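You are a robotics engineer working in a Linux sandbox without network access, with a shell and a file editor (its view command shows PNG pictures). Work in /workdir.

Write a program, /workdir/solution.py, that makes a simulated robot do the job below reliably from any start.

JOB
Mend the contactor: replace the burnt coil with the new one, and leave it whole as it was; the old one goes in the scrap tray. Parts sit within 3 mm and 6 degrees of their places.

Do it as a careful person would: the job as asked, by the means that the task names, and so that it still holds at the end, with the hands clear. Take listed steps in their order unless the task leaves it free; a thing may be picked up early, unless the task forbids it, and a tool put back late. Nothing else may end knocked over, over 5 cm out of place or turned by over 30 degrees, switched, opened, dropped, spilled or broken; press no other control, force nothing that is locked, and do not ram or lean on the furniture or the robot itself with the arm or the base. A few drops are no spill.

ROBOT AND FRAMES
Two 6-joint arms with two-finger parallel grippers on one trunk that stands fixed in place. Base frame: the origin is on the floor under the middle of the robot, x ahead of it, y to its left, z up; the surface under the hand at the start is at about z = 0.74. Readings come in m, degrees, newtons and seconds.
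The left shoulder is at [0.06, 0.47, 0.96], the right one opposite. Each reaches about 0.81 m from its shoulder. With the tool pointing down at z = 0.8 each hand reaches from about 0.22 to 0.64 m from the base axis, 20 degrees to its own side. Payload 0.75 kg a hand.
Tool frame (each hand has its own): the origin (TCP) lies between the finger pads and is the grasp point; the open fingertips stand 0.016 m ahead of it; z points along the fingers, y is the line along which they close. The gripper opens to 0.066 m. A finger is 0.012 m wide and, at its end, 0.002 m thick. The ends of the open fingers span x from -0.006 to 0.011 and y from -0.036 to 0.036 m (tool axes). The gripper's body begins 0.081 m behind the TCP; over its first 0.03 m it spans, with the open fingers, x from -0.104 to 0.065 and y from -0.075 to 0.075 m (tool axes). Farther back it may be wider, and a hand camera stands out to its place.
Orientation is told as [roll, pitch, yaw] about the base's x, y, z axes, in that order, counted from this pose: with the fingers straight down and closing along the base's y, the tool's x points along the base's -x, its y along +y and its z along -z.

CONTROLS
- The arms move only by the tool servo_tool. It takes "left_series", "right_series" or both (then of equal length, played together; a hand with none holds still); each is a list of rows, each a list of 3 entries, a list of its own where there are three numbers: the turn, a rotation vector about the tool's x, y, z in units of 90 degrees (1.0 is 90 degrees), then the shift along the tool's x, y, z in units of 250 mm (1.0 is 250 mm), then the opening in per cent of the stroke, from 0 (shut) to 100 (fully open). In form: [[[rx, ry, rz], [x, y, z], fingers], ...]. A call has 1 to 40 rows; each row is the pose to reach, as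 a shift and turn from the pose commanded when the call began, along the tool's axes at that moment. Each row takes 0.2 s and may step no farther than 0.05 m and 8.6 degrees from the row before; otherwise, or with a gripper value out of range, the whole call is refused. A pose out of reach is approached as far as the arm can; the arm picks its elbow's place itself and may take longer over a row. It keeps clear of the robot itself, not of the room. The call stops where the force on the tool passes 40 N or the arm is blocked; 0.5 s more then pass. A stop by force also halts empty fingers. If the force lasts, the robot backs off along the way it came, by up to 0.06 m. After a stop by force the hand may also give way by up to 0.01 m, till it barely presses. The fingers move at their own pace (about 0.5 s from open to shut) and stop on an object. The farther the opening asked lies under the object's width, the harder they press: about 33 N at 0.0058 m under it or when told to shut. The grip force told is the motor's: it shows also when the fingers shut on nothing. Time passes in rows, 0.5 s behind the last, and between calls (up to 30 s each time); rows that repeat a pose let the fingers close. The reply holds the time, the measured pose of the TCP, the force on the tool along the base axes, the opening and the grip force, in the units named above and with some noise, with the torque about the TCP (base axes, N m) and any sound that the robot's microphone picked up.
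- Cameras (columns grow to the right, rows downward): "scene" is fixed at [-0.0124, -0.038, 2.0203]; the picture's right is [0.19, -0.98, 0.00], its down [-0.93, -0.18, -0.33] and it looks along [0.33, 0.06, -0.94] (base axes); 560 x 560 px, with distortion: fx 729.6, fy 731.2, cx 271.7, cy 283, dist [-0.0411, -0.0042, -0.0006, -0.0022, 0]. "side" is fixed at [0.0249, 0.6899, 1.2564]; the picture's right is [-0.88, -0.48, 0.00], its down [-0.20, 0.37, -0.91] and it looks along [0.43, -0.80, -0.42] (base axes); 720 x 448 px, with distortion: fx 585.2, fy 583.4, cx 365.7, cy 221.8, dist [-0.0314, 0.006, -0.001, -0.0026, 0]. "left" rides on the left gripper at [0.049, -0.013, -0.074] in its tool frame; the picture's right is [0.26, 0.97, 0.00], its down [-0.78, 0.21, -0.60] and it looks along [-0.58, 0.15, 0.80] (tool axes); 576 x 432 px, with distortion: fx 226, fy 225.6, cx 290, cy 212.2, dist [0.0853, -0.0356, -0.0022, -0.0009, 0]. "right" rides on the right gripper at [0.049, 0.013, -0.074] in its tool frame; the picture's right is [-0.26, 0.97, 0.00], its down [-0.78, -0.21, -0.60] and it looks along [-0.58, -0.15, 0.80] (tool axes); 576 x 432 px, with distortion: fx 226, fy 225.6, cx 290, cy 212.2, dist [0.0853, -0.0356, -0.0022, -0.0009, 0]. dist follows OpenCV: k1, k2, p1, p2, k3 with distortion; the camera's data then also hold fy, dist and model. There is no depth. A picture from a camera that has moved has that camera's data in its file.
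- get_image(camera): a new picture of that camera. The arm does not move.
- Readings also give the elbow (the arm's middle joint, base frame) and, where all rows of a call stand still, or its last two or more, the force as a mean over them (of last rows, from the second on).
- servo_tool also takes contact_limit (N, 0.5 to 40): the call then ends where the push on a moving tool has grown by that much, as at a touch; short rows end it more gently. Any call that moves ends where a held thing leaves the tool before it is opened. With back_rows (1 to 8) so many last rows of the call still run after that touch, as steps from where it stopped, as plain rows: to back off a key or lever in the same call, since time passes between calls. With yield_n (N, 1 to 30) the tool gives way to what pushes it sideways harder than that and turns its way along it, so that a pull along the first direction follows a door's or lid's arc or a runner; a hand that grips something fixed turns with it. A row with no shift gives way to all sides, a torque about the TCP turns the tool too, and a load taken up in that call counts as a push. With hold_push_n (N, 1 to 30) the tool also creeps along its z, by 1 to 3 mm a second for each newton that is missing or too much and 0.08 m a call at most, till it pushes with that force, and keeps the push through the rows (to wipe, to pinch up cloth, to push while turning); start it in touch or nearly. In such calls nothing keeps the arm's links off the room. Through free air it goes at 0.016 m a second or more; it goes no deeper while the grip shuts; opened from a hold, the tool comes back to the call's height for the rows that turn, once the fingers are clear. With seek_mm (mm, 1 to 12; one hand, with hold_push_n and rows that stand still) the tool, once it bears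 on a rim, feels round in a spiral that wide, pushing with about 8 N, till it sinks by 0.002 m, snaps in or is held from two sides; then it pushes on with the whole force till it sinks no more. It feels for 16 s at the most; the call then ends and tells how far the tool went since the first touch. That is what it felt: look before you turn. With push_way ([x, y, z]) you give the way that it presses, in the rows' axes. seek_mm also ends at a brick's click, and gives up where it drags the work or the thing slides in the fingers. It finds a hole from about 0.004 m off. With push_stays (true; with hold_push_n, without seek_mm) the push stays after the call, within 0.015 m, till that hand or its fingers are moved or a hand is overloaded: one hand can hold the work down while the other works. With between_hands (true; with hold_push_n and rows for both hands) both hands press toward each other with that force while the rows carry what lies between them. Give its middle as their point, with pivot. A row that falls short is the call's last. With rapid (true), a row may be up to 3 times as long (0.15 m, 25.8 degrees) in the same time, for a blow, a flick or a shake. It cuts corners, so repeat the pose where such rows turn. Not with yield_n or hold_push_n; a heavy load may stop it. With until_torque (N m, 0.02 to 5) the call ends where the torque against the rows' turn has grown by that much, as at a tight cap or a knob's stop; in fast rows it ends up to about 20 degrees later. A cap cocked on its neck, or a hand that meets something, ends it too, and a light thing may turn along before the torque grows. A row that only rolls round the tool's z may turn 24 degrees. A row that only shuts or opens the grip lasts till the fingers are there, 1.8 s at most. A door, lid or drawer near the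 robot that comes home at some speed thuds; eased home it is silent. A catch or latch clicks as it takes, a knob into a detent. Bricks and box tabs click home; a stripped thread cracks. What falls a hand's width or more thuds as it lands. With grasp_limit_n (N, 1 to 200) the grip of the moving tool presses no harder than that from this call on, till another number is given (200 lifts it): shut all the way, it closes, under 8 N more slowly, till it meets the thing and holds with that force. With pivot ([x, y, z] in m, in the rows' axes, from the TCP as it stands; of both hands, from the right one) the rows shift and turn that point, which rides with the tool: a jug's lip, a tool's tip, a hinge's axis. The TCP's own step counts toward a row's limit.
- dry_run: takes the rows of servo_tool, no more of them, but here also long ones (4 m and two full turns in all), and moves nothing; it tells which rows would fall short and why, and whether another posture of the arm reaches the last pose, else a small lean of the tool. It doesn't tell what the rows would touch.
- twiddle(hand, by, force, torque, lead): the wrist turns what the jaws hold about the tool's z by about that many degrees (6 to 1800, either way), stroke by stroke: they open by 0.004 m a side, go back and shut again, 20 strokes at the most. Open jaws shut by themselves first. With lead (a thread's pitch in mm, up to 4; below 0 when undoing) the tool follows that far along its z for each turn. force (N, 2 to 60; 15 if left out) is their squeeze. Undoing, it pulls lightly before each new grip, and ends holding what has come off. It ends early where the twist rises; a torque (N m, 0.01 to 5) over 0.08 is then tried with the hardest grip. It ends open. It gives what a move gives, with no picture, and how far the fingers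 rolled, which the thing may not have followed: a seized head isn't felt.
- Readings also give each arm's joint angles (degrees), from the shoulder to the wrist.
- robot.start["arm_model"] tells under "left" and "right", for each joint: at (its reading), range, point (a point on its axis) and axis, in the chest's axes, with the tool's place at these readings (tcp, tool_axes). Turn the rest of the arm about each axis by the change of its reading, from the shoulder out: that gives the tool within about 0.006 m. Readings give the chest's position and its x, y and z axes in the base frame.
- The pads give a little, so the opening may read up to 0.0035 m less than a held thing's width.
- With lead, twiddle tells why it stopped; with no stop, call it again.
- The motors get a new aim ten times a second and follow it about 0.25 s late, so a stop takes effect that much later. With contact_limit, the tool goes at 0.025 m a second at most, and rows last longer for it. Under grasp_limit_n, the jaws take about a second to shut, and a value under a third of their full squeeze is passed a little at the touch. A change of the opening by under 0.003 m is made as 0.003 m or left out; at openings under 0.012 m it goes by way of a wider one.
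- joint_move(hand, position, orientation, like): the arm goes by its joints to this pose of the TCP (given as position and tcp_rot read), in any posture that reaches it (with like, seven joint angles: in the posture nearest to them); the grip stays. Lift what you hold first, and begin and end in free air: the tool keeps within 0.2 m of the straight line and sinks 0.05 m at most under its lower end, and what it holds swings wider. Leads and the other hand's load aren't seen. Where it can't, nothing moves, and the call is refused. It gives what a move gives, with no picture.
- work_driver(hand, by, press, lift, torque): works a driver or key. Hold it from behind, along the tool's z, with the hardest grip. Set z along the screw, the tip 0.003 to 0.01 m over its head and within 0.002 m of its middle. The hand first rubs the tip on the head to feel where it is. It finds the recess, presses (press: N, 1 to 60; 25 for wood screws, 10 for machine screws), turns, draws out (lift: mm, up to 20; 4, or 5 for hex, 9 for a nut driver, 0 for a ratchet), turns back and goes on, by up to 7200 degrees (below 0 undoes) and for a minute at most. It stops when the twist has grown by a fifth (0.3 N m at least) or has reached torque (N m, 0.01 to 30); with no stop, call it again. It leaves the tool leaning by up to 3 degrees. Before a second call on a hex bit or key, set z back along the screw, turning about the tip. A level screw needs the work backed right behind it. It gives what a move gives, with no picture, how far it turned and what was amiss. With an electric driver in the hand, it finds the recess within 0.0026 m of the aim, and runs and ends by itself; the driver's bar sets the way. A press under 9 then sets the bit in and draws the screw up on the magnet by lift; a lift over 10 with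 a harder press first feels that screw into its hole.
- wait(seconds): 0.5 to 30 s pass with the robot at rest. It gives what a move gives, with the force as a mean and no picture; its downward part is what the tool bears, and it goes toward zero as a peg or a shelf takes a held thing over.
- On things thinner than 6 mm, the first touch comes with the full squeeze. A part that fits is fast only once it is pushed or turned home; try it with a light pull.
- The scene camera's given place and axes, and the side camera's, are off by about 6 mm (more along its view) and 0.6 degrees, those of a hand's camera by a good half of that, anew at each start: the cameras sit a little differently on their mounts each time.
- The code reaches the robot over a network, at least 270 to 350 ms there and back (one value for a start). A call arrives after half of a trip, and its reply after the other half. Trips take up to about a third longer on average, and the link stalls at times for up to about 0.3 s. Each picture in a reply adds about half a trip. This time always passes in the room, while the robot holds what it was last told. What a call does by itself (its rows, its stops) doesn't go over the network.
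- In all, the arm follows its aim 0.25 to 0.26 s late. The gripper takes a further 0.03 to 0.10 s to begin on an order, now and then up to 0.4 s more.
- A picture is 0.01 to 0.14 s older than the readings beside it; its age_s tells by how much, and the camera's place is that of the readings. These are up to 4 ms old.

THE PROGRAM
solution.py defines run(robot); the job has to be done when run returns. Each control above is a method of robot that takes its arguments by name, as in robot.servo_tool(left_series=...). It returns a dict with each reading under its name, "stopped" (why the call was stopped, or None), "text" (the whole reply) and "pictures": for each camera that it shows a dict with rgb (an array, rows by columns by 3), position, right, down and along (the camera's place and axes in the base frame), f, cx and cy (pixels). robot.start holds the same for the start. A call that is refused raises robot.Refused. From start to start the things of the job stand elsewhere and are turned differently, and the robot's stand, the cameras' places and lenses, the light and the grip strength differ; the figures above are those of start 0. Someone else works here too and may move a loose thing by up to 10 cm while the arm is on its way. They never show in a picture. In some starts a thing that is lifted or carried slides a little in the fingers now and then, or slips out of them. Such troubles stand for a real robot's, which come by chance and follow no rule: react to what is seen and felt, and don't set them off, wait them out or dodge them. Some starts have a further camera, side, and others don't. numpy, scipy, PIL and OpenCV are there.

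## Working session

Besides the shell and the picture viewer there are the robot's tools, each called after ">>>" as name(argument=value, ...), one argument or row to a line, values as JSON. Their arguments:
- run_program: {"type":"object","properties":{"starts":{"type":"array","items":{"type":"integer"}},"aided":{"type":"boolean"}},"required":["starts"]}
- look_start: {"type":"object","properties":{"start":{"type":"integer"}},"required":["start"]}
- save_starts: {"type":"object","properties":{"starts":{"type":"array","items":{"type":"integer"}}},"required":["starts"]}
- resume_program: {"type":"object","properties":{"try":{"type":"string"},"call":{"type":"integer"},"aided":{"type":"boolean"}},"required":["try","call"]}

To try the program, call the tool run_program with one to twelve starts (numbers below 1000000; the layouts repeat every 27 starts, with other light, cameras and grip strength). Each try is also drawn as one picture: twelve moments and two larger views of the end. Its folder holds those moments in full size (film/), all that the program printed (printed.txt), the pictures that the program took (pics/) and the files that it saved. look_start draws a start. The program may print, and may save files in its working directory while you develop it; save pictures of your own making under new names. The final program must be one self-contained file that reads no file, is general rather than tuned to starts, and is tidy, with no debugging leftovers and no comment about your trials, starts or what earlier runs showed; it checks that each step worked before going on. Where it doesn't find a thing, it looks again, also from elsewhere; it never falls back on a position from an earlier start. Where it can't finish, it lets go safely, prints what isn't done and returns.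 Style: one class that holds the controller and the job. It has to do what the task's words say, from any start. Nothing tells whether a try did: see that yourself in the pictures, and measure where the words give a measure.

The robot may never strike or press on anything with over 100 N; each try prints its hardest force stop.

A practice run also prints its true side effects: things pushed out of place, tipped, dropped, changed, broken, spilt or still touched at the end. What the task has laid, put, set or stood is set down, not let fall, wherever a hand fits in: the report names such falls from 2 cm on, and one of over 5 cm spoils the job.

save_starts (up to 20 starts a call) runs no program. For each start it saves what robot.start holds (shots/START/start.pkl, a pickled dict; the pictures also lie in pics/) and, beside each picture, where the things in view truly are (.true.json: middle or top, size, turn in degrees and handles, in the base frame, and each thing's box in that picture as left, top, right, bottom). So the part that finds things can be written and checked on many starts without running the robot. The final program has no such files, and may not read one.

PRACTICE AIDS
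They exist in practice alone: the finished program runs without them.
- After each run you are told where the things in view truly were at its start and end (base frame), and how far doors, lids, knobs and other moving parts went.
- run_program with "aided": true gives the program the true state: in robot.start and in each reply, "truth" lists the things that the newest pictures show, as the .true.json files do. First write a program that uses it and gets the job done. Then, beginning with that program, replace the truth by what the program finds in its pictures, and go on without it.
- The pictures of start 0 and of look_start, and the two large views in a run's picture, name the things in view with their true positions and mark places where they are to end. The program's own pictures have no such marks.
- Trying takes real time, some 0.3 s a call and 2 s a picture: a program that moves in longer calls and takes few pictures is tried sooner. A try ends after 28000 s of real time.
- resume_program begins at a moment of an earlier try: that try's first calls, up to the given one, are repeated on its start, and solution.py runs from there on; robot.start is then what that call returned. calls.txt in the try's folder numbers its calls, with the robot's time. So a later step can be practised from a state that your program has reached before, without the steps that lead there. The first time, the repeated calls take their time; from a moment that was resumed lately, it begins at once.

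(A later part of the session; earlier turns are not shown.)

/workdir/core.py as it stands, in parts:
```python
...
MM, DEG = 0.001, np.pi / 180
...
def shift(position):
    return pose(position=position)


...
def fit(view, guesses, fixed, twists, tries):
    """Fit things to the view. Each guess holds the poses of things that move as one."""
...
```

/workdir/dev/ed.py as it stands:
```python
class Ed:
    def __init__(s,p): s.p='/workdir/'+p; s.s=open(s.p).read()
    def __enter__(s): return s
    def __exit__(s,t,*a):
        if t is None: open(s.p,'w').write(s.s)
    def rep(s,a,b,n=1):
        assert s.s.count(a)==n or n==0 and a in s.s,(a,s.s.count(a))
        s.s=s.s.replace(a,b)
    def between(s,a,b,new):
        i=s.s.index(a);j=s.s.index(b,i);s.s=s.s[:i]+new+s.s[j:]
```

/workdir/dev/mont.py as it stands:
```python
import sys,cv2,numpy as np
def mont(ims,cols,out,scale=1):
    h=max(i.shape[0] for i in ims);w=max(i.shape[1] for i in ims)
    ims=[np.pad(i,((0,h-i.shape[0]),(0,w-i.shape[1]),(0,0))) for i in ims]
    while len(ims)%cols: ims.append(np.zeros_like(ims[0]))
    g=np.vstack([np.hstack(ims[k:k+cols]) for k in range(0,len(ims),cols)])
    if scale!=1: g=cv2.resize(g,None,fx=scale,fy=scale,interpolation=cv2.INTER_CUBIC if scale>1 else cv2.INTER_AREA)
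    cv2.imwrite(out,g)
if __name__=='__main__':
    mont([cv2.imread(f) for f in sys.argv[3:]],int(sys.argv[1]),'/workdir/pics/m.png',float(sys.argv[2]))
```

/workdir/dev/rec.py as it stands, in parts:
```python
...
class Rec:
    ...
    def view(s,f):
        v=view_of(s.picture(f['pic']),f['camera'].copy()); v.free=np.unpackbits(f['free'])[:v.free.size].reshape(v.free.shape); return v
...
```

```bash
cd /workdir; cat dev/rec.py dev/pf.py dev/build.sh; grep -v '^     mv\|mount' runs/060_start232/log.txt | head -90
```

```text
import sys,pickle,glob,time,json
exec(open('/workdir/core.py').read())
sys.path.insert(0,'/workdir/dev')
from mont import mont
np.set_printoptions(suppress=True,precision=2,linewidth=170)
class Rec:
    def __init__(s,run):
        s.dir=glob.glob(f'/workdir/runs/{run}')[0]; d=pickle.load(open(s.dir+'/record.pkl','rb')); s.__dict__.update(d)
        s.calls=[i for i,c in enumerate(s.log) if c[0]=='get_image']
    def picture(s,n):
        i=s.calls[n]; cam,p=list(s.log[i][2]['pictures'].items())[0]
        if p.get('rgb') is not None: return dict(p,rgb=cv2.imdecode(p['rgb'],1))
        fs=sorted(f for f in glob.glob(s.dir+'/pics/*.png') if not f.split('/')[-1].startswith('000_'))
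        fs.sort(key=lambda f:int(f.split('/')[-1].split('_')[0]))
        return dict(p,rgb=cv2.imread(fs[n])[...,::-1].copy())
    def view(s,f):
        v=view_of(s.picture(f['pic']),f['camera'].copy()); v.free=np.unpackbits(f['free'])[:v.free.size].reshape(v.free.shape); return v
    def fits_of(s,n): return [f for f in s.fits if f['pic']==n]
def drawfit(view,moving,fixed,im=None,s=2,col=(0,255,255)):
    if im is None:
        im=cv2.resize((np.clip((view.tone**2-8)/255,0,1)**.7*255).astype(np.uint8)[...,::-1],None,fx=s,fy=s,interpolation=cv2.INTER_CUBIC)
    e=outline(view,moving,fixed)
    off=np.arange(-1,1.1,.25)
    r=response(view.sharp,e,e.pixels[:,None]+off[:,None]*e.normals[:,None]).max(1) if len(e.pixels) else []
    for u,c,k in zip(e.pixels,e.crease,r): cv2.circle(im,tuple(np.round(((u+.5)*s-.5)*16).astype(int).tolist()),14,(255,0,255) if k<.2 else (255,255,0) if c else col,-1,cv2.LINE_AA,4)
    return im,e
def crop(view,moving,fixed,size=540,pad=14):
    e=outline(view,moving,fixed); lo,hi=e.pixels.min(0)-pad,e.pixels.max(0)+pad; c=(lo+hi)/2; h=(hi-lo).max()/2
    s=max(2,int(size/2/h)+1); im,_=drawfit(view,moving,fixed,s=s)
    return cv2.resize(cv2.getRectSubPix(im,(int(2*h*s),)*2,tuple(((c+.5)*s).tolist())),(size,size),interpolation=cv2.INTER_AREA)
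exec(open('/workdir/dev/rec.py').read())
R=Rec(sys.argv[1]); ims=[]
for p in sys.argv[2:]:
    p,k=(p.split(':')+['-1'])[:2]
    f=R.fits_of(int(p))[int(k)]; v=R.view(f); ims.append(crop(v,f['found']['poses'],f['fixed'],450,pad=25)); n=list(f['found']['poses'])[0]
    print(p,round(f['found']['score'],2),middle_of(n,f['found']['poses'][n])*1000,f['found']['poses'][n][2,:3],len(f['guesses']))
mont(ims,4,'/workdir/pics/m.png')
#!/bin/bash
cd /workdir; cat src/a_geometry.py src/b_vision.py src/c_hand.py src/d_job.py > core.py
if [ "$1" = final ]; then cp core.py solution.py; else cat core.py dev/hook.py | sed "s/^VERBOSE = 1/VERBOSE = ${1:-1}/" > solution.py; fi
python3 -m py_compile solution.py && wc -l core.py
   fit p0 ['base', 'new coil', 'armature'] s=0.77 n=251 u=0.9 d=[ 3.23 -2.59 -0.16] r=[-0.21  0.6  -0.18]
  t=290 p0 SEARCH tray
   fit p0 ['cover'] s=0.59 n=444 u=1.6 d=[ 8.28 11.34  0.43] r=[ 0.1  -0.04  0.4 ]
   fit p0 ['cover'] s=0.60 n=446 u=0.1 d=[-0.01  0.01  0.08] r=[ 0.01 -0.    0.02]
   fit p0 ['cover'] s=0.33 n=461 u=1.3 d=[-11.7    0.05   0.3 ] r=[0.02 0.05 0.35]
   fit p0 ['cover'] s=0.55 n=449 u=1.8 d=[-0.07  8.01  0.11] r=[0.05 0.   0.06]
   fit p0 ['cover'] s=0.26 n=155 u=2.9 d=[ 25.77 -13.88   1.02] r=[-0.17 -0.25 -6.4 ]
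   fit p0 ['cover'] s=0.32 n=146 u=2.6 d=[14.58 -1.95  0.42] r=[-0.03 -0.1  -0.77]
  t=290 p0 SEARCH cover 0.60/446 [421.92 268.64] up=[0. 0. 1.]; 0.55/449 [421.94 264.88] up=[0. 0. 1.]; 0.32/146 [615.96 206.16] up=[0. 0. 1.];
   fit p0 ['burnt coil'] s=0.15 n=144 u=1.0 d=[3.65 7.05 0.08] r=[ 0.01 -0.02  2.89]
   fit p0 ['burnt coil'] s=0.15 n=144 u=0.2 d=[ 0.33 -0.04  0.01] r=[-0.01 -0.    0.36]
   fit p0 ['burnt coil'] s=0.19 n=164 u=1.9 d=[ -7.34 -15.93  -0.13] r=[-0.07  0.05  1.18]
   fit p0 ['burnt coil'] s=0.18 n=206 u=0.7 d=[3.14 2.49 0.05] r=[-0.   -0.03 -3.08]
  t=290 p0 SEARCH burnt coil 0.15/144 [667.13 251.56] up=[0. 0. 1.];
  t=290 NEIGHBOURS {'cover': array([41.92, 28.56, -0.  ])}
t=290 SHOVE carrier ('left', array([480.31, 311.42, 763.29]), array([ 0.  , -0.17, -0.98]), array([  0.73, -76.  ,   0.  ]))
   fit p1 ['carrier'] s=0.95 n=424 u=0.7 d=[-4.12  3.27  1.72] r=[0.6  0.04 0.38]
  t=304 grip 0.0 F=[2.8, -0.6, 4.3] skew=[-0.42 -1.23  0.14] off=[-5.84 19.21  0.85] bias=[ 1.66 -0.12 -0.04 -4.96  2.07 -1.3 ]
  t=313 descend touch=False e=[-0.37 -0.8   2.7 ] F=[-2.6, 0.8, 4.0]
Trouble: the carrier had to be pushed into the open.
   fit p2 ['carrier'] s=0.74 n=122 u=0.5 d=[3.97 2.8  0.  ] r=[-0.   -0.   -0.24]
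   fit p2 ['carrier'] s=0.74 n=122 u=0.0 d=[ 0.03  0.09 -0.  ] r=[-0.   -0.   -0.04]
   fit p2 ['carrier'] s=0.44 n=115 u=1.3 d=[ 6.91 -8.93  0.  ] r=[0.   0.   0.57]
   fit p2 ['carrier'] s=0.45 n=116 u=0.1 d=[ 0.12 -0.53 -0.  ] r=[ 0.   -0.   -0.11]
   fit p2 ['carrier'] s=0.44 n=122 u=1.7 d=[-0.78 15.58  0.01] r=[-0.   -0.   -0.04]
   fit p2 ['carrier'] s=0.35 n=122 u=1.3 d=[-0.09  5.7   0.  ] r=[-0.   -0.    0.11]
  t=327 p2 SEARCH carrier 0.74/122 [478.64 193.8 ] up=[0. 0. 1.]; 0.45/116 [478.59 215.33] up=[0. 0. 1.]; 0.35/122 [478.69 178.94] up=[0. 0. 1.];
   fit p3 ['base', 'new coil', 'armature'] s=0.66 n=517 u=2.0 d=[-0.44 -0.96 -3.8 ] r=[-0.33 -0.78  0.03]
   fit p3 ['carrier'] s=0.63 n=306 u=2.8 d=[  0.31 -21.54   1.75] r=[-0.26 -0.21  0.6 ]
   fit p3 ['carrier'] s=0.65 n=306 u=0.6 d=[-0.13  0.04  0.39] r=[-0.03 -0.05 -0.05]
   fit p3 ['carrier'] s=0.64 n=306 u=1.8 d=[-1.43 10.44  1.72] r=[-0.08 -0.2   0.69]
   fit p3 ['carrier'] s=0.65 n=306 u=0.6 d=[-0.13  0.05  0.4 ] r=[-0.03 -0.05  0.02]
   fit p3 ['carrier'] s=0.64 n=306 u=2.1 d=[13.6  -5.42  1.8 ] r=[-0.17 -0.3   0.54]
   fit p3 ['carrier'] s=0.67 n=306 u=0.6 d=[-0.13  0.03  0.4 ] r=[-0.03 -0.05  0.04]
   fit none ['carrier']
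  t=333 p3 SEARCH carrier 0.67/306 [480.09 196.82] up=[0. 0. 1.]; 0.65/306 [480.11 196.84] up=[0. 0. 1.]; 0.65/306 [480.09 196.84] up=[0. 0. 1.];
   fit p4 ['base', 'new coil', 'armature'] s=0.67 n=555 u=0.2 d=[ 0.25 -0.29  0.15] r=[-0.03 -0.05  0.04]
   fit p4 ['carrier'] s=0.60 n=287 u=2.7 d=[  0.22 -23.18   1.13] r=[-0.16 -0.19  0.4 ]
   fit p4 ['carrier'] s=0.61 n=286 u=0.4 d=[-0.02  0.03  0.24] r=[-0.01 -0.04 -0.05]
   fit p4 ['carrier'] s=0.59 n=286 u=2.1 d=[-0.66 17.57  1.01] r=[ 0.05 -0.18  0.44]
   fit p4 ['carrier'] s=0.60 n=286 u=0.4 d=[-0.08  0.02  0.22] r=[-0.01 -0.04  0.01]
   fit p4 ['carrier'] s=0.60 n=287 u=1.0 d=[-1.36 -3.63  1.11] r=[-0.05 -0.17  0.46]
   fit p4 ['carrier'] s=0.60 n=286 u=0.4 d=[-0.06  0.05  0.22] r=[-0.   -0.04 -0.06]
   fit none ['carrier']
  t=340 p4 SEARCH carrier 0.61/286 [480.47 196.21] up=[0. 0. 1.]; 0.60/286 [480.48 196.21] up=[0. 0. 1.]; 0.60/286 [480.52 196.15] up=[0. 0. 1.];
   fit p5 ['base', 'new coil', 'armature'] s=0.68 n=369 u=0.9 d=[-0.18 -1.24  0.01] r=[-0.28 -0.12  0.08]
   fit p5 ['carrier'] s=0.76 n=279 u=2.6 d=[ -0.5  -20.84   1.45] r=[-0.29 -0.16  0.35]
   fit p5 ['carrier'] s=0.78 n=279 u=0.5 d=[-0.11  0.06  0.29] r=[-0.04 -0.04  0.  ]
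   fit p5 ['carrier'] s=0.75 n=280 u=2.1 d=[ 8.63 14.18  1.3 ] r=[-0.09 -0.21  0.41]
   fit p5 ['carrier'] s=0.77 n=280 u=0.5 d=[-0.07  0.09  0.31] r=[-0.04 -0.04 -0.  ]
   fit p5 ['carrier'] s=0.75 n=280 u=1.4 d=[-9.26  1.24  1.34] r=[-0.17 -0.09  0.4 ]
   fit p5 ['carrier'] s=0.77 n=280 u=0.5 d=[-0.11  0.07  0.3 ] r=[-0.04 -0.04 -0.04]
   fit none ['carrier']
  t=348 p5 SEARCH carrier 0.78/279 [480.52 196.87] up=[0. 0. 1.]; 0.77/280 [480.57 196.84] up=[0. 0. 1.]; 0.77/280 [480.56 196.82] up=[0. 0. 1.];
t=348 call 26 p6 PLAN carrier->seat left via=seat up=[0. 0. 1.]>[0. 0. 1.] from [480.53 195.95 764.15] lean 5 span 0.493 roll 62 to [392.7   56.25 817.15] lean 5 span 0.520 roll 42
   fit p6 ['carrier'] s=0.85 n=351 u=0.6 d=[-3.22 -2.09  0.49] r=[-0.27  0.29  0.24]
   fit p7 ['carrier'] s=0.76 n=414 u=0.4 d=[ 0.5  -0.33  0.65] r=[ 0.13 -0.   -0.17]
  t=366 descend touch=False e=[ 0.15 -0.34  1.01] F=[4.2, -2.7, 5.3]
  t=368 grip 31.5 F=[-7.2, 4.1, 5.8] skew=[0.12 0.07 0.  ] off=[-10.63   9.55   3.95] bias=[ 2.93  0.21 -0.15 -4.97  1.84 -0.01]
   fit p8 ['carrier'] s=0.42 n=367 u=1.4 d=[-0.    0.11 -0.09] r=[-0.01  0.   -0.01]
   fit p8 ['carrier'] s=0.73 n=367 u=0.9 d=[ 0.07 -0.11 -1.28] r=[ 0.29 -0.06  0.03]
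   fit p8 ['carrier'] s=0.72 n=366 u=0.3 d=[ 0.01 -0.09 -1.26] r=[ 0.41  0.   -0.  ]
   fit p8 ['carrier'] s=0.73 n=367 u=0.1 d=[ 0.06 -0.02 -0.04] r=[-0.02 -0.06  0.03]
   fit p9 ['carrier'] s=0.67 n=349 u=0.4 d=[-0.03  0.02 -0.01] r=[-0.01  0.01  0.01]
   fit p9 ['carrier'] s=0.68 n=351 u=0.4 d=[-0.07  0.08  0.03] r=[-0.26  0.14  0.02]
   fit p9 ['carrier'] s=0.69 n=351 u=0.2 d=[-0.01  0.05  0.01] r=[-0.47 -0.    0.01]
   fit p9 ['carrier'] s=0.68 n=351 u=0.2 d=[-0.07  0.02  0.04] r=[ 0.04  0.12 -0.04]
   fit p9 ['base', 'new coil', 'armature'] s=0.73 n=647 u=1.0 d=[-0.19 -0.68  0.05] r=[-0.63 -0.1  -0.13]
   fit p10 ['carrier'] s=0.66 n=354 u=0.1 d=[-0.01 -0.    0.  ] r=[-0.  0.  0.]
   fit p10 ['carrier'] s=0.67 n=354 u=0.2 d=[-0.03  0.03  0.07] r=[-0.14  0.06  0.01]
   fit p10 ['carrier'] s=0.68 n=354 u=0.1 d=[-0.    0.02  0.07] r=[-0.21  0.    0.  ]
   fit p10 ['carrier'] s=0.67 n=354 u=0.1 d=[-0.04  0.01  0.03] r=[ 0.01  0.07 -0.03]
   fit p10 ['base', 'new coil', 'armature'] s=0.78 n=648 u=0.7 d=[ 0.18 -0.09  0.66] r=[ 0.23 -0.06  0.14]
  t=379 p10 entered [-1.22  0.42  6.64] [ 0.42  0.43 -0.16]
  t=385 descend touch=True e=[ 0.87 -1.    6.77] F=[-13.3, 15.9, 11.9]
  t=385 sunk True [ 0.76 -0.91 -1.22] [0.2  0.2  0.05]
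   fit p11 ['base', 'new coil', 'armature'] s=0.82 n=809 u=1.3 d=[-0.36  1.06 -1.65] r=[ 0.66  0.15 -0.13]
   fit p11 ['carrier'] s=0.76 n=377 u=0.6 d=[-0.06  0.13  2.07] r=[-0.81 -0.19 -0.08]
   fit p11 ['carrier'] s=0.72 n=376 u=2.1 d=[ 0.57 -1.15  0.28] r=[-0.    0.   -0.06]
  t=391 SEATED? carrier [ 0.56 -1.16  0.28] [-0.    0.   -0.06]
t=391 call 52 p12 PLAN cover->seat left via=seat up=[0. 0. 1.]>[0. 0. 1.] from [421.76 289.71 770.15] lean 5 span 0.397 roll 70 to [392.49  78.25 822.15] lean 5 span 0.504 roll 43
   fit p12 ['cover'] s=0.65 n=707 u=0.9 d=[ 2.53 -3.76  0.51] r=[-0.12  0.3  -0.14]
   fit p13 ['cover'] s=0.63 n=805 u=0.6 d=[-0.83  1.88 -0.68] r=[ 0.12 -0.01 -0.09]
  t=406 descend touch=False e=[ 0.16 -0.82 -0.6 ] F=[-8.4, 3.7, 5.1]
  t=407 grip 55.2 F=[-10.9, 6.0, 5.0] skew=[-0.4  -1.03 -0.06] off=[-6.88  9.56  4.34] bias=[ 2.96  0.25 -0.17 -4.94  1.92 -0.02]
   fit p14 ['cover'] s=0.46 n=734 u=1.0 d=[-0.04  0.    0.05] r=[-0.01 -0.02  0.06]
   fit p14 ['cover'] s=0.56 n=731 u=1.6 d=[ 0.06 -1.87  0.52] r=[-0.27 -0.23  0.49]
   fit p14 ['cover'] s=0.48 n=735 u=0.9 d=[-0.01 -2.49  0.6 ] r=[-0.98 -0.02  0.06]
   fit p14 ['cover'] s=0.54 n=734 u=0.9 d=[ 0.09  0.03 -0.03] r=[ 0.31 -0.32  0.35]
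  t=408 p14 grip moved [-1.99  0.12 -0.36] [-0.27 -0.28 -0.46]
```

```bash
cd /workdir; cat src/c_hand.py | sed -n 1,236p; grep -n "cover" src/a_geometry.py
```

```text
# ---------------------------------------------------------------- the hand (tool axes) and the arm

STROKE = 66 * MM
FINGERTIP = np.array([2.5, 0, 18]) * MM
# Lines of the outline of the finger at +y, as its camera sees it, counted from its gripping face.
FINGER_LINES = np.array([[(14.7, 18.6, -19.4), (6.9, 3.0, 18.3)], [(7.3, 0.2, 18.3), (-2.3, 0.1, 18.3)],
                         [(-2.3, 0.1, 18.3), (-25.4, 6.4, -49.4)]]) * MM
FINGER_BLADE = np.array([(7.3, 0, 18.3), (7, 3, 18.3), (-2.3, 0, 18.3), (-28, 7, -58), (21, 31, -50),
                         (18, 5, -40), (-26, 8, -72), (16, 8, -68), (16, 35, -62)]) * MM
FINGER_KNUCKLE = np.array([(x, y, z) for x, z in ((14, -24), (24, -41), (28.5, -49), (27, -56), (10, -60))
                           for y in (4, 36)]) * MM
PALM = np.array([(x, y, z) for x in (-104, -70, -35, 0, 35, 65) for y in (-75, -38, 0, 38, 75)
                 for z in ((-81, -111, -141) if x in (-104, 65) else (-81,))]) * MM
CAMERA_CASE = np.array([(x, y, z) for x, z in ((42, -62), (66, -72)) for y in (-28, 0, 28)]) * MM
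JOINT_SIGNS = dict(left=(-1, 1, 1, -1, 1, -1), right=(1, 1, 1, 1, 1, 1))
JOINT_ZEROS = (0, -78.69, -11.31, 0, 0, 0)
# How far each joint may stand from its reading, and the contactor from where it was first seen.
PLAY = np.append(np.array([1.0, 0.25, 0.35, 2.4, 1.75, 1.85]) * DEG, np.array([8, 8, 4]) * MM)


def both_fingers(points, opening):
    points = points + [0, opening / 2, 0]
    return points * [1, -1, 1], points


def finger_edges(view, opening, correction):
    """The fingers' outline as their camera should see it, dark against the mat."""
    counts = (24, 8, 36)
    line = np.vstack([np.linspace(a, b, n + 2)[1:-1] for (a, b), n in zip(FINGER_LINES, counts)])
    ways = np.repeat(FINGER_LINES[:, 1] - FINGER_LINES[:, 0], counts, 0)
    ways = np.vstack([ways * [-1, 1, -1], ways]) / np.tile(norm(ways), 2)[:, None]
    points = apply(correction, np.vstack(both_fingers(line, opening)))
    tones = [np.tile(TONES[side], (len(ways), 1)) for side in ("dark", "mat")]
    return edges_at(view, points, ways @ correction[:3, :3].T, *tones)


def hand_points(opening, flare=0.4):
    """Points on the fingers, the gripper's body and the camera, to be kept off other things."""
    finger = [(x, y, 18 - back) for back in (0, 6, 12, 20, 30, 42, 56, 72)
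              for x in (-4 - 0.34 * back, 2.5, 9 + 0.2 * back + 8 * (back > 50))
              for y in (0, 3 + flare * back)]
    fingers, rest = both_fingers(np.array(finger) * MM, 0), np.vstack([PALM, CAMERA_CASE])
    travel = np.outer(np.repeat([-0.5, 0.5, 0], [len(finger), len(finger), len(rest)]), [0, 1, 0])
    return np.vstack([*fingers, rest]) + np.multiply.outer(opening, travel)


def joints_for(arm, tool):
    """Azimuth, shoulder pitch, elbow bend, forearm roll, wrist pitch and tool roll for a pose."""
    upper, fore, hand = arm.lengths
    wrist = tool[..., :3, 3] - hand * tool[..., :3, 2] - arm.shoulder
    azimuth = np.arctan2(wrist[..., 1], wrist[..., 0])
    bend = np.arccos(np.clip((norm(wrist) ** 2 - upper ** 2 - fore ** 2) / (2 * upper * fore), -1, 1))
    pitch = (-np.arctan2(wrist[..., 2], norm(wrist[..., :2]))
             - np.arctan2(fore * np.sin(bend), upper + fore * np.cos(bend)))
    rest = turn("y", -pitch - bend) @ turn("z", -azimuth) @ tool @ turn("y", -np.pi / 2)
    return np.stack([azimuth, pitch, bend, np.arctan2(rest[..., 1, 0], -rest[..., 2, 0]),
                     np.arccos(np.clip(rest[..., 0, 0], -1, 1)),
                     np.arctan2(rest[..., 0, 1], rest[..., 0, 2])], -1)


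def tool_for(arm, joints):
    """The tool's pose, as the motors tell it, at these joint angles."""
    upper, fore, hand = (shift([length, 0, 0]) for length in arm.lengths)
    q = np.moveaxis(joints, -1, 0)
    return (shift(arm.shoulder) @ turn("z", q[0]) @ turn("y", q[1]) @ upper @ turn("y", q[2]) @ fore
            @ turn("x", q[3]) @ turn("y", q[4]) @ hand @ turn("x", q[5]) @ turn("y", np.pi / 2))


def rates(arm, joints, point=(0, 0, 0)):
    """How the tool turns, and how a point of it moves (rows), with each joint (columns)."""
    tools = tool_for(arm, joints + 1e-4 * np.eye(7, 6, -1)) @ shift(point)
    return np.hstack([rotvec_of(tools[1:] @ inverse(tools[0])), (tools[1:] - tools[0])[:, :3, 3]]).T / 1e-4


def joints_read(arm, reading):
    """The joint angles of a reading, made finer by the tool's position."""
    told = (np.delete(reading[arm.side + "_joint angles"], 2) * JOINT_SIGNS[arm.side] + JOINT_ZEROS) * DEG
    gap = reading[arm.side + "_position"] - tool_for(arm, told)[:3, 3]
    return told + np.linalg.pinv(rates(arm, told)[3:]) @ gap


def joint_biases(arm):
    """How far the joints stand from their readings, by the tool's poses as the contactor told them."""
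    effects, gaps, noise = [np.diag(1 / PLAY)], [np.zeros(len(PLAY))], np.repeat([0.3 * DEG, MM], 3)
    for angles, true in arm.bearings:
        read = tool_for(arm, angles)
        effects.append(np.hstack([rates(arm, angles), np.eye(6, 3, -3)]) / noise[:, None])
        gaps.append(np.append(rotvec_of(true @ inverse(read)), (true - read)[:3, 3]) / noise)
    return (np.linalg.pinv(np.vstack(effects)) @ np.hstack(gaps))[:6]


def line_between(start, end, stride):
    """Poses in a straight line after start, up to end."""
    twist, way = rotvec_of(end @ inverse(start)), end[:3, 3] - start[:3, 3]
    count = int(max(norm(way) / stride, norm(twist) / (4 * DEG))) + 1
    part = np.arange(1, count + 1)[:, None] / count
    return shift(part * way) @ about(start[:3, 3], part * twist) @ start


# ---------------------------------------------------------------- the table, as a map of heights

CELL = 2 * MM
MAP_ORIGIN, MAP_SHAPE = np.array([0.0, -0.7]), (700, 500)
MAP_POINTS = np.dstack([*np.meshgrid(*(MAP_ORIGIN[i] + CELL * np.arange(MAP_SHAPE[1 - i]) for i in (0, 1))),
                        np.full(MAP_SHAPE, TABLE)])


def look_up(grid, points):
    cells = ((points[..., :2] - MAP_ORIGIN) / CELL).round().astype(int)
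    return grid[np.clip(cells[..., 1], 0, MAP_SHAPE[0] - 1), np.clip(cells[..., 0], 0, MAP_SHAPE[1] - 1)]


def widened(grid, margin):
    return cv2.dilate(grid, disc(round(margin / CELL)))


def distance_from(mask):
    return cv2.distanceTransform((~mask).astype(np.uint8), cv2.DIST_L2, 5) * CELL


def on_map(view, mask):
    """A mask of the view's pixels, laid on the table."""
    return sample(mask.astype(np.uint8), project(view, MAP_POINTS))


def mat_in(view, things):
    """Where the view shows the mat, or one of these things that stand on it."""
    green = np.isin(colour_map(view), ("mat", "shade")) | silhouette(view, things, 4)
    return cv2.morphologyEx(on_map(view, green), cv2.MORPH_CLOSE, np.ones((7, 7)))


def hidden_heights(bare, eye, nearest):
    """How high things may stand where the eye sees no bare table.

    A wide thing may rise steeply behind its front edge, but not where the table shows past it.
    """
    ahead = MAP_POINTS[..., 0]
    front = np.maximum.accumulate(bare * np.maximum(ahead, nearest), 1)
    depth = cv2.dilate(cv2.erode((ahead - front) * (front > 0), np.ones((31, 1))), np.ones((71, 1)))
    rise = np.minimum(1.5 * depth, 0.3)
    rays = MAP_POINTS + 0.85 * rise[..., None] * UP - eye
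    rise[look_up(bare, eye + rays * (TABLE - eye[2]) / rays[..., 2:])] = 0
    return rise


def heights_of(name, at):
    """A map of the table with only this thing on it."""
    grid = np.full(MAP_SHAPE, TABLE, np.float32)
    for box in sorted(apply(at, corners(BODIES[name].low, BODIES[name].high)), key=lambda b: b[:, 2].max()):
        fill_hull(grid, (box[:, :2] - MAP_ORIGIN) / CELL, float(box[:, 2].max()))
    return grid


def clearance(ground, tools, points):
    """How high above the ground the lowest of the points stays, for each pose of the tool."""
    placed = apply(tools, points)
    return (placed[..., 2] - look_up(ground, placed)).min(-1)


def rests_of(name):
    """Poses at the origin on each face (rows; upright first, then on either end) at many yaws."""
    tips = pose(np.array([(0, 0, 0), (1, 0, 0), (-1, 0, 0), (0, 1, 0), (0, -1, 0), (2, 0, 0)]) * np.pi / 2)
    tips = tips @ shift(-BODIES[name].middle)
    tips = raised(tips, -apply(tips, hull_of(name))[..., 2].min(1))
    return turn("z", np.arange(0, 360, 15) * DEG) @ tips[:, None]


def perches_of(name, centre, scatter, ground, dice):
    """Random poses in which a part may lie round a pose, each tilted till it sits lowest."""
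    shape, perches = BODIES[name], []
    tilts = pose(np.mgrid[-40:41:8, -40:41:8, :1].reshape(3, -1).T * DEG)
    for x, y, yaw, roll in dice.normal(size=(400, 4)) * scatter * (MM, MM, DEG, DEG):
        lying = turn("z", yaw) @ turn("y", round(roll * 2 / np.pi) * np.pi / 2) @ shift(-shape.middle)
        poses = centre @ shift([x, y, 0]) @ tilts @ lying
        gaps = clearance(ground, poses, shape.points[::3])
        perches.append(raised(poses[gaps.argmax()], -gaps.max()))
    return perches


def grasps_of(name, to_insert):
    """Tool poses in a part's frame: closing along any axis that fits, from all round that axis."""
    shape, grasps = BODIES[name], []
    for closing in (turn("z", np.pi / 2), np.eye(4), turn("x", np.pi / 2)):
        if 2 * shape.half @ np.abs(closing[:3, 1]) < STROKE - 8 * MM:
            tools = closing @ np.concatenate([turn("x", side) @ turn("y", np.arange(0, 360, 5) * DEG)
                                              for side in (0, np.pi)])
            pinch = shape.middle if abs(closing[2, 1]) > 0.5 else shape.pinch * UP
            if name == "cover" and to_insert:  # held near one end, so that the camera sees past it
                tools = tools[tools[:, 2, 0] < 0.05]
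                pinch = pinch + np.outer(np.sign(tools[:, 1, 0]), [0, 22 * MM, 0])
            grasps.append(shift(pinch) @ tools @ shift(-FINGERTIP))
    return np.concatenate(grasps)


def pushes_of(name, at):
    """For each side of a part, the level way to push it and tool poses with the fingertips behind it."""
    hull, tools = apply(at, hull_of(name)), at @ grasps_of(name, False)
    height = np.ptp(hull[:, 2])
    for axis in np.vstack([at[:3, :3].T, -at[:3, :3].T]):
        if abs(axis[2]) < 0.6:
            way = axis * (1 - UP) / norm(axis[:2])
            back = np.ptp(hull @ way) / 2 + 0.4 * height + 6 * MM  # the fingers widen upward
            tip = hull.mean(0) - back * way + (6 * MM - height / 2) * UP
            yield way, shift(tip - apply(tools, FINGERTIP[None])[:, 0]) @ tools


def width_in(name, grasp):
    """How far apart the fingers stand when they hold a part in this grasp."""
    return 2 * np.abs(grasp[..., :3, 1]).round() @ BODIES[name].half


def way_out(at, grasp):
    """The steepest way along the faces by which a part is grasped, for each unit of height."""
    normal = at[:3, :3] @ grasp[:3, 1].round()
    return (UP - normal * normal[2]) / (1 - normal[2] ** 2)


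def squared(name, grip):
    """A part's pose in the hand once the shut fingers have turned it flat and centred it."""
    grip = about(FINGERTIP, np.cross(grip[:3, :3] @ grip[1, :3].round(), [0, 1, 0])) @ grip
    return shift([0, -middle_of(name, grip)[1], 0]) @ grip


def nearest_like(name, at, other):
    """Of the poses in which a thing looks the same as in this one, that nearest to the other."""
    count = BODIES[name].symmetry
    likes = at @ turn("z", np.arange(count) * 2 * np.pi / count)
    return likes[angle_between(other, likes).argmin()]


def misfit(name, at, goal):
    """Distance and angle between two poses of a part, like turns left aside."""
    distance = norm(middle_of(name, at) - middle_of(name, goal))
    return distance, angle_between(at, nearest_like(name, goal, at))


141:    "cover": body(boxes("pale", 28, 50, (30, 33)) + boxes("pale", (24.5, 28), 50, (0, 30))
```

```bash
cd /workdir; cat > dev/t70.py <<'EOF'
exec(open('/workdir/dev/rec.py').read())
import multiprocessing as mp
def one(run):
    R=Rec(run); out=[]
    for f in R.fits:
        g=f['guesses']
        if list(g[0])==['cover'] and f['tries']==30 and len(g)==1 and f['found']:
            v=R.view(f); at=g[0]['cover']
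            res=[fit(v,[{'cover':at@shift([0,d*MM,0])}],f['fixed'],f['twists'],30) for d in (0,-28,28)]
            out.append(f"{run} p{f['pic']} "+' | '.join(f"{r.score:.2f}/{r.size:.0f}/{r.evidence:.0f}" if r else 'none' for r in res))
    return out
runs=[d.split('/')[-1] for p in sys.argv[1:] for d in sorted(glob.glob('/workdir/runs/'+p))]
with mp.Pool(4) as P:
    for o in P.map(one,runs): print('\n'.join(o))
EOF
nproc; time python3 dev/t70.py '060*' '057_start22[2-7]' 2>&1 | head -70
```

```text
2
060_start232 p12 0.20/726/-148 | 0.15/559/-147 | 0.21/805/-155
060_start232 p13 0.18/802/-187 | 0.11/623/-186 | 0.20/804/-165
060_start232 p18 0.23/826/-147 | 0.27/620/-84 | 0.23/830/-147
060_start232 p19 0.25/719/-116 | 0.15/642/-171 | 0.32/805/-76
060_start232 p20 0.14/794/-214 | 0.11/638/-190 | 0.11/831/-245
060_start232 p25 0.23/825/-152 | 0.26/625/-90 | 0.23/824/-149
060_start232 p26 0.26/706/-105 | 0.21/653/-137 | 0.31/807/-79
060_start232 p27 0.13/822/-231 | 0.12/635/-183 | 0.18/790/-188
060_start232 p32 0.22/804/-148 | 0.26/632/-91 | 0.23/831/-148
060_start232 p33 0.24/780/-130 | 0.20/649/-141 | 0.25/800/-123
060_start232 p34 0.14/803/-216 | 0.12/639/-182 | 0.18/806/-180
060_start232 p39 0.22/819/-153 | 0.26/635/-88 | 0.22/827/-151
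060_start232 p40 0.21/777/-158 | 0.17/646/-163 | 0.17/796/-184
060_start232 p41 0.14/795/-216 | 0.11/657/-191 | 0.14/804/-212
060_start232 p46 0.22/807/-149 | 0.26/627/-90 | 0.22/823/-152
060_start232 p47 0.26/715/-105 | 0.15/555/-146 | 0.33/809/-66
060_start232 p48 0.15/799/-208 | 0.12/637/-182 | 0.13/828/-223
060_start232 p53 0.23/824/-148 | 0.26/621/-85 | 0.22/827/-147
060_start232 p54 0.27/710/-92 | 0.15/553/-143 | 0.39/811/-10
060_start232 p55 0.14/788/-209 | 0.11/654/-188 | 0.19/805/-173
060_start232 p60 0.23/818/-145 | 0.27/607/-83 | 0.23/832/-142
060_start232 p61 0.31/708/-67 | 0.19/555/-123 | 0.43/809/17
060_start232 p62 0.16/804/-202 | 0.12/625/-178 | 0.19/805/-176
060_start232 p67 0.22/813/-150 | 0.26/625/-90 | 0.22/821/-151
060_start232 p68 0.27/722/-98 | 0.16/561/-140 | 0.36/811/-39
060_start232 p69 0.15/829/-214 | 0.12/691/-197 | 0.11/834/-245
060_start232 p74 0.22/813/-150 | 0.26/627/-91 | 0.22/824/-150
060_start232 p75 0.26/726/-102 | 0.15/563/-144 | 0.34/808/-49
060_start232 p76 0.15/798/-208 | 0.12/628/-175 | 0.19/801/-171
060_start232 p81 0.22/810/-151 | 0.27/624/-81 | 0.22/827/-150
060_start232 p82 0.24/721/-116 | 0.13/557/-156 | 0.31/803/-78
060_start232 p83 0.14/807/-216 | 0.13/638/-175 | 0.19/807/-171
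060_start232 p88 0.22/814/-153 | 0.26/629/-91 | 0.22/818/-153
060_start232 p89 0.25/790/-131 | 0.13/629/-176 | 0.26/796/-121
060_start232 p90 0.14/747/-202 | 0.09/624/-197 | 0.19/800/-177
060_start232 p95 0.21/786/-151 | 0.26/628/-90 | 0.22/826/-148
057_start222 p4 0.98/862/502 | 0.69/744/214 | 0.72/743/239
057_start222 p41 0.99/747/444 | 0.68/591/164 | 0.57/809/138
057_start222 p42 0.97/812/466 | 0.67/632/169 | 0.59/846/159
057_start223 p4 0.97/857/490 | 0.97/857/477 | 0.70/791/239
057_start223 p35 0.98/724/422 | 0.67/582/155 | 0.55/813/125
057_start223 p36 0.96/810/453 | 0.65/638/160 | 0.57/855/143
057_start224 p4 0.98/827/477 | 0.73/820/260 | 0.72/708/230
057_start224 p44 0.97/707/404 | 0.62/569/122 | 0.55/795/116
057_start224 p45 0.96/774/431 | 0.60/619/125 | 0.56/836/132
057_start225 p4 0.96/840/471 | 0.96/839/459 | 0.70/731/218
057_start225 p40 0.98/710/414 | 0.61/578/123 | 0.55/797/117
057_start225 p41 0.96/780/437 | 0.61/629/134 | 0.57/833/141
057_start226 p4 0.98/800/467 | 0.97/796/443 | 0.83/628/271
057_start226 p36 0.97/725/412 | 0.62/568/127 | 0.57/788/134
057_start226 p37 0.95/792/436 | 0.61/626/132 | 0.59/812/157
057_start227 p4 1.00/911/546 | 1.00/911/536 | 0.63/859/198
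057_start227 p48 0.95/671/370 | 0.95/668/356 | 0.95/671/360
057_start227 p49 0.95/696/380 | 0.58/528/93 | 0.54/772/109
real	1m3.971s
user	1m27.906s
sys	0m2.102s
```

```bash
cd /workdir; ls runs/060_start232/pics | grep png | head -20; ls runs/060_start232/pics | grep -c png; python3 - <<'EOF'
exec(open('/workdir/dev/rec.py').read())
R=Rec('060*'); print(len(R.calls), R.calls[:20], [list(R.log[i][2]['pictures'].items())[0][0] for i in R.calls[:20]])
print([ (list(R.log[i][2]['pictures'].values())[0].get('rgb') is None) for i in R.calls[:20]])
EOF
sed -n 1,60p dev/hook.py
```

```text
208_left.png
210_left.png
212_left.png
230_scene.png
232_left.png
234_left.png
237_left.png
239_left.png
241_left.png
250_left.png
252_left.png
254_left.png
265_left.png
267_left.png
270_left.png
279_left.png
281_left.png
284_left.png
286_left.png
296_left.png
97
96 [1, 3, 19, 21, 23, 25, 27, 29, 37, 39, 41, 51, 53, 56, 64, 66, 69, 71, 80, 83] ['left', 'left', 'scene', 'left', 'left', 'left', 'left', 'left', 'left', 'left', 'left', 'left', 'left', 'left', 'left', 'left', 'left', 'left', 'left', 'left']
[True, True, True, True, True, True, True, True, True, True, True, True, True, True, True, True, True, True, True, True]


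# ================================================================= development hooks
import pickle, time, traceback, sys
np.set_printoptions(suppress=True, precision=2, linewidth=200)
VERBOSE = 1
_fit = fit
_state = dict(n=0, robot=None)
def _t(): return _state['m'].reading['time']
def fit(view, guesses, fixed, twists, tries):
    f = _fit(view, guesses, fixed, twists, tries)
    _state['fits'].append(dict(pic=_state['n'] - 1, camera=view.camera.copy(), guesses=guesses, fixed=fixed, twists=twists, tries=tries, free=np.packbits(view.free), found=f and dict(poses=f.poses, score=f.score)))
    if f:
        n = list(f.poses)[0]; g = guesses[f.index][n]
        print(f'   fit p{_state["n"]-1} {list(f.poses)} s={f.score:.2f} n={f.size:.0f} u={f.surprise:.1f} d={(middle_of(n, f.poses[n]) - middle_of(n, g)) * 1000} r={rotvec_of(f.correction) / DEG}')
    else: print('   fit none', list(guesses[0]))
    return f
class Proxy:
    def __init__(s, robot): s.r = robot; s.start = robot.start; s.Refused = robot.Refused; s.log = []
    def __getattr__(s, name):
        def call(**kw):
            o = getattr(s.r, name)(**kw)
            if name == 'get_image':
                _state['n'] += 1
                q = dict(o); q['pictures'] = {k: dict(p, rgb=None) for k, p in o['pictures'].items()}
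                s.log.append((name, kw, q))
                if 'truth' in o: s.truth = o['truth']
            else: s.log.append((name, kw, o))
            return o
        return call
import zlib, base64
def snap(m, what, *a):
    _state['states'][len(m.robot.log)] = (what, a and a[0], zlib.compress(pickle.dumps(dict(arms=[vars(x) for x in m.arms], args=a, rest={k: v for k, v in vars(m).items() if k not in ('robot', 'arms', 'reading')}))))
class Dev(Mender):
    def advance(s, *a): snap(s, 'advance', *a); return Mender.advance(s, *a)
    def insert(s, arm, *a): snap(s, 'insert', arm.holds, arm.side, *a); return Mender.insert(s, arm, *a)
    def recover(s, *a): snap(s, 'recover'); return Mender.recover(s, *a)
    def follow(s, arm, path, free=True):
        q0 = arm.angles; f0 = arm.trim.copy(); l0 = arm.aim - q0; by = sys._getframe(1).f_code.co_name
        try: Mender.follow(s, arm, path, free)
        finally:
            q1 = arm.angles; qg = path[-1]; e = (s.tool(arm) - s.tool(arm, qg))[:3, 3] * 1000
            _state['moves'].append(dict(side=arm.side, q0=q0, q1=q1, qg=qg, f0=f0, l0=l0, l1=arm.aim - q1, free=free, n=len(path), e=e, F=s.reading[arm.side + '_wrist_force'], by=by, t=_t()))
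            if VERBOSE > 1: print(f'     mv t={_t():.0f} {by} n={len(path)} z={(s.tool(arm)[2,3]-TABLE)*1000:.1f} e={e} want={(qg-q0)/DEG} miss={(q1-qg)/DEG} F={s.reading[arm.side+"_wrist_force"]}')
    def command(s, arm, aims):
        try: Mender.command(s, arm, aims)
        finally:
            if s.reading.get('heard') or s.reading['stopped']: print(f'  t={_t():.0f} call {len(s.robot.log)} HEARD {s.reading.get("heard")} STOP {s.reading["stopped"]} F={s.reading[arm.side+"_wrist_force"]} w={s.width(arm)*1000:.1f}')
    def see_grip(s, arm, view, *a):
        g = arm.grip; ok = Mender.see_grip(s, arm, view, *a); d = (arm.grip - g)[:3, 3] * 1000; r = rotvec_of(arm.grip @ inverse(g)) / DEG
        if norm(d) > 1.5 or norm(r) > 1.5: print(f'  t={_t():.0f} p{_state["n"]-1} grip moved {d} {r}')
        if not ok: print('  UNSEEN grip')
        return ok
    def persist(s, step, *a):
        def traced(*b):
            try: return step(*b)
            except (RuntimeError, s.robot.Refused): raise
            except Exception: print('CRASH', traceback.format_exc()); raise
        return Mender.persist(s, traced, *a)
    def calibrate(s, arm, picture):
```

```bash
cd /workdir; python3 - <<'EOF'
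exec(open('/workdir/dev/ed.py').read())
with Ed('dev/rec.py') as e:
    e.rep("        return dict(p,rgb=cv2.imread(fs[n])","        fs=fs[len(fs)-len(s.calls):]\n        return dict(p,rgb=cv2.imread(fs[n])")
EOF
python3 dev/pf.py '060*' 0:1 12 13 14:1 15:1 18 19 20; grep -v '^     mv\|mount' runs/060_start232/log.txt | sed -n 90,130p
```

```text
0 0.59 [421.93 268.62 757.43] [0. 0. 1.] 12
12 0.65 [424.44 264.88 757.51] [-0.01 -0.    1.  ] 1
13 0.63 [424.   266.91 756.32] [0. 0. 1.] 1
14 0.56 [424.3  264.47 776.72] [-0.02 -0.    1.  ] 1
15 0.56 [392.9   58.35 844.09] [0.01 0.   1.  ] 1
18 0.65 [439.27 220.33 756.47] [-0.    0.01  1.  ] 1
19 0.65 [440.15 220.67 757.12] [-0. -0.  1.] 1
20 0.63 [440.71 220.33 757.21] [-0. -0.  1.] 1
  t=408 p14 grip moved [-1.99  0.12 -0.36] [-0.27 -0.28 -0.46]
   fit p15 ['cover'] s=0.57 n=744 u=0.2 d=[-0.02  0.    0.01] r=[-0.01 -0.01 -0.01]
   fit p15 ['cover'] s=0.56 n=742 u=1.2 d=[ 0.01  1.66 -0.07] r=[ 0.25 -0.3  -0.06]
   fit p15 ['cover'] s=0.55 n=738 u=0.5 d=[-0.02  2.13 -0.03] r=[ 0.51 -0.01 -0.01]
   fit p15 ['cover'] s=0.53 n=747 u=0.5 d=[-0.03  0.7   0.02] r=[-0.18 -0.08 -0.  ]
   fit p15 ['base', 'new coil', 'armature', 'carrier'] s=0.14 n=335 u=2.9 d=[-6.46  1.2   0.88] r=[0.36 1.39 0.26]
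   fit p15 ['base', 'new coil', 'armature', 'carrier'] s=0.16 n=299 u=3.2 d=[13.16 -5.1  -3.38] r=[-1.01 -1.9  -0.28]
   fit p15 ['base', 'new coil', 'armature', 'carrier'] s=0.35 n=104 u=0.7 d=[ 4.81 -2.44 -2.64] r=[-0.41  0.22  0.41]
Trouble: the contactor is not where it was expected.
   fit p16 ['cover'] s=0.57 n=741 u=0.1 d=[-0.  0.  0.] r=[-0. -0.  0.]
   fit p16 ['cover'] s=0.57 n=742 u=0.2 d=[0.01 0.03 0.03] r=[-0.12 -0.07 -0.03]
   fit p16 ['cover'] s=0.57 n=743 u=0.1 d=[-0.    0.05  0.04] r=[-0.15 -0.   -0.  ]
   fit p16 ['cover'] s=0.57 n=743 u=0.2 d=[ 0.01 -0.04 -0.01] r=[-0.03 -0.09 -0.04]
   fit p17 ['cover'] s=0.57 n=755 u=0.3 d=[0.01 0.02 0.02] r=[ 0.01 -0.    0.01]
   fit p17 ['cover'] s=0.57 n=752 u=0.4 d=[ 0.22  0.02 -0.03] r=[0.24 0.11 0.06]
   fit p17 ['cover'] s=0.57 n=755 u=0.1 d=[-0.12  0.04  0.07] r=[0.03 0.11 0.01]
   fit p17 ['cover'] s=0.57 n=753 u=0.3 d=[ 0.15  0.02 -0.07] r=[0.18 0.   0.04]
  t=434 descend touch=True e=[ 1.12  0.02 28.79] F=[-4.1, 4.8, 12.9]
   fit p18 ['cover'] s=0.65 n=787 u=0.3 d=[-0.73  0.33 -0.53] r=[-0.03  0.4  -0.04]
t=442 call 82 p19 PLAN cover->seat left via=seat up=[-0.  0.  1.]>[0. 0. 1.] from [419.3  225.83 770.15] lean 5 span 0.418 roll -21 to [392.49  78.25 822.15] lean 5 span 0.504 roll 44
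   fit p19 ['cover'] s=0.65 n=734 u=0.2 d=[0.5  0.31 0.12] r=[-0.1   0.   -0.06]
   fit p20 ['cover'] s=0.63 n=795 u=0.2 d=[ 0.56 -0.47  0.21] r=[-0.02 -0.04  0.1 ]
  t=453 descend touch=False e=[ 0.61  0.81 -0.28] F=[-3.2, 3.5, 5.3]
  t=458 grip 55.2 F=[3.3, -3.8, 4.4] skew=[ 0.47 -0.67  0.04] off=[-10.93  10.81   4.07] bias=[ 2.96  0.25 -0.17 -4.94  1.92 -0.02]
   fit p21 ['cover'] s=0.55 n=753 u=0.5 d=[-0.01 -0.03  0.  ] r=[ 0.01 -0.02  0.02]
   fit p21 ['cover'] s=0.57 n=757 u=0.9 d=[-1.03  0.24  0.06] r=[ 0.02 -0.42  0.07]
   fit p21 ['cover'] s=0.55 n=761 u=0.4 d=[-0.72  0.17  0.05] r=[-0.15 -0.6  -0.01]
   fit p21 ['cover'] s=0.57 n=758 u=0.2 d=[-0.09  0.01  0.02] r=[0.12 0.07 0.04]
   fit p22 ['cover'] s=0.58 n=747 u=0.1 d=[-0.01  0.01  0.01] r=[-0.01 -0.   -0.  ]
   fit p22 ['cover'] s=0.53 n=748 u=0.5 d=[-0.02  0.59  0.03] r=[-0.18  0.03 -0.05]
   fit p22 ['cover'] s=0.57 n=745 u=0.2 d=[-0.01  0.66  0.07] r=[-0.18 -0.   -0.  ]
   fit p22 ['cover'] s=0.54 n=751 u=0.3 d=[-0.02 -0.02 -0.04] r=[-0.15  0.08 -0.07]
   fit p22 ['base', 'new coil', 'armature', 'carrier'] s=0.14 n=326 u=3.1 d=[-6.8  -0.72  1.23] r=[0.09 1.54 0.42]
   fit p22 ['base', 'new coil', 'armature', 'carrier'] s=0.15 n=300 u=3.1 d=[12.21 -6.56 -3.91] r=[-1.44 -2.22 -0.42]
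   fit p22 ['base', 'new coil', 'armature', 'carrier'] s=0.32 n=101 u=0.8 d=[-6.71 -3.57 -2.9 ] r=[-0.49  1.44  0.25]
Trouble: the contactor is not where it was expected.
   fit p23 ['cover'] s=0.57 n=743 u=0.1 d=[-0.    0.01  0.01] r=[-0.01 -0.    0.  ]
   fit p23 ['cover'] s=0.57 n=745 u=0.3 d=[0.   0.17 0.03] r=[-0.21 -0.01  0.01]
   fit p23 ['cover'] s=0.57 n=748 u=0.1 d=[-0.    0.24  0.09] r=[-0.35 -0.    0.  ]
   fit p23 ['cover'] s=0.57 n=747 u=0.3 d=[-0.01 -0.4   0.  ] r=[-0.07  0.02 -0.02]
   fit p24 ['cover'] s=0.56 n=762 u=0.1 d=[-0.    0.01 -0.  ] r=[ 0.  0. -0.]
```

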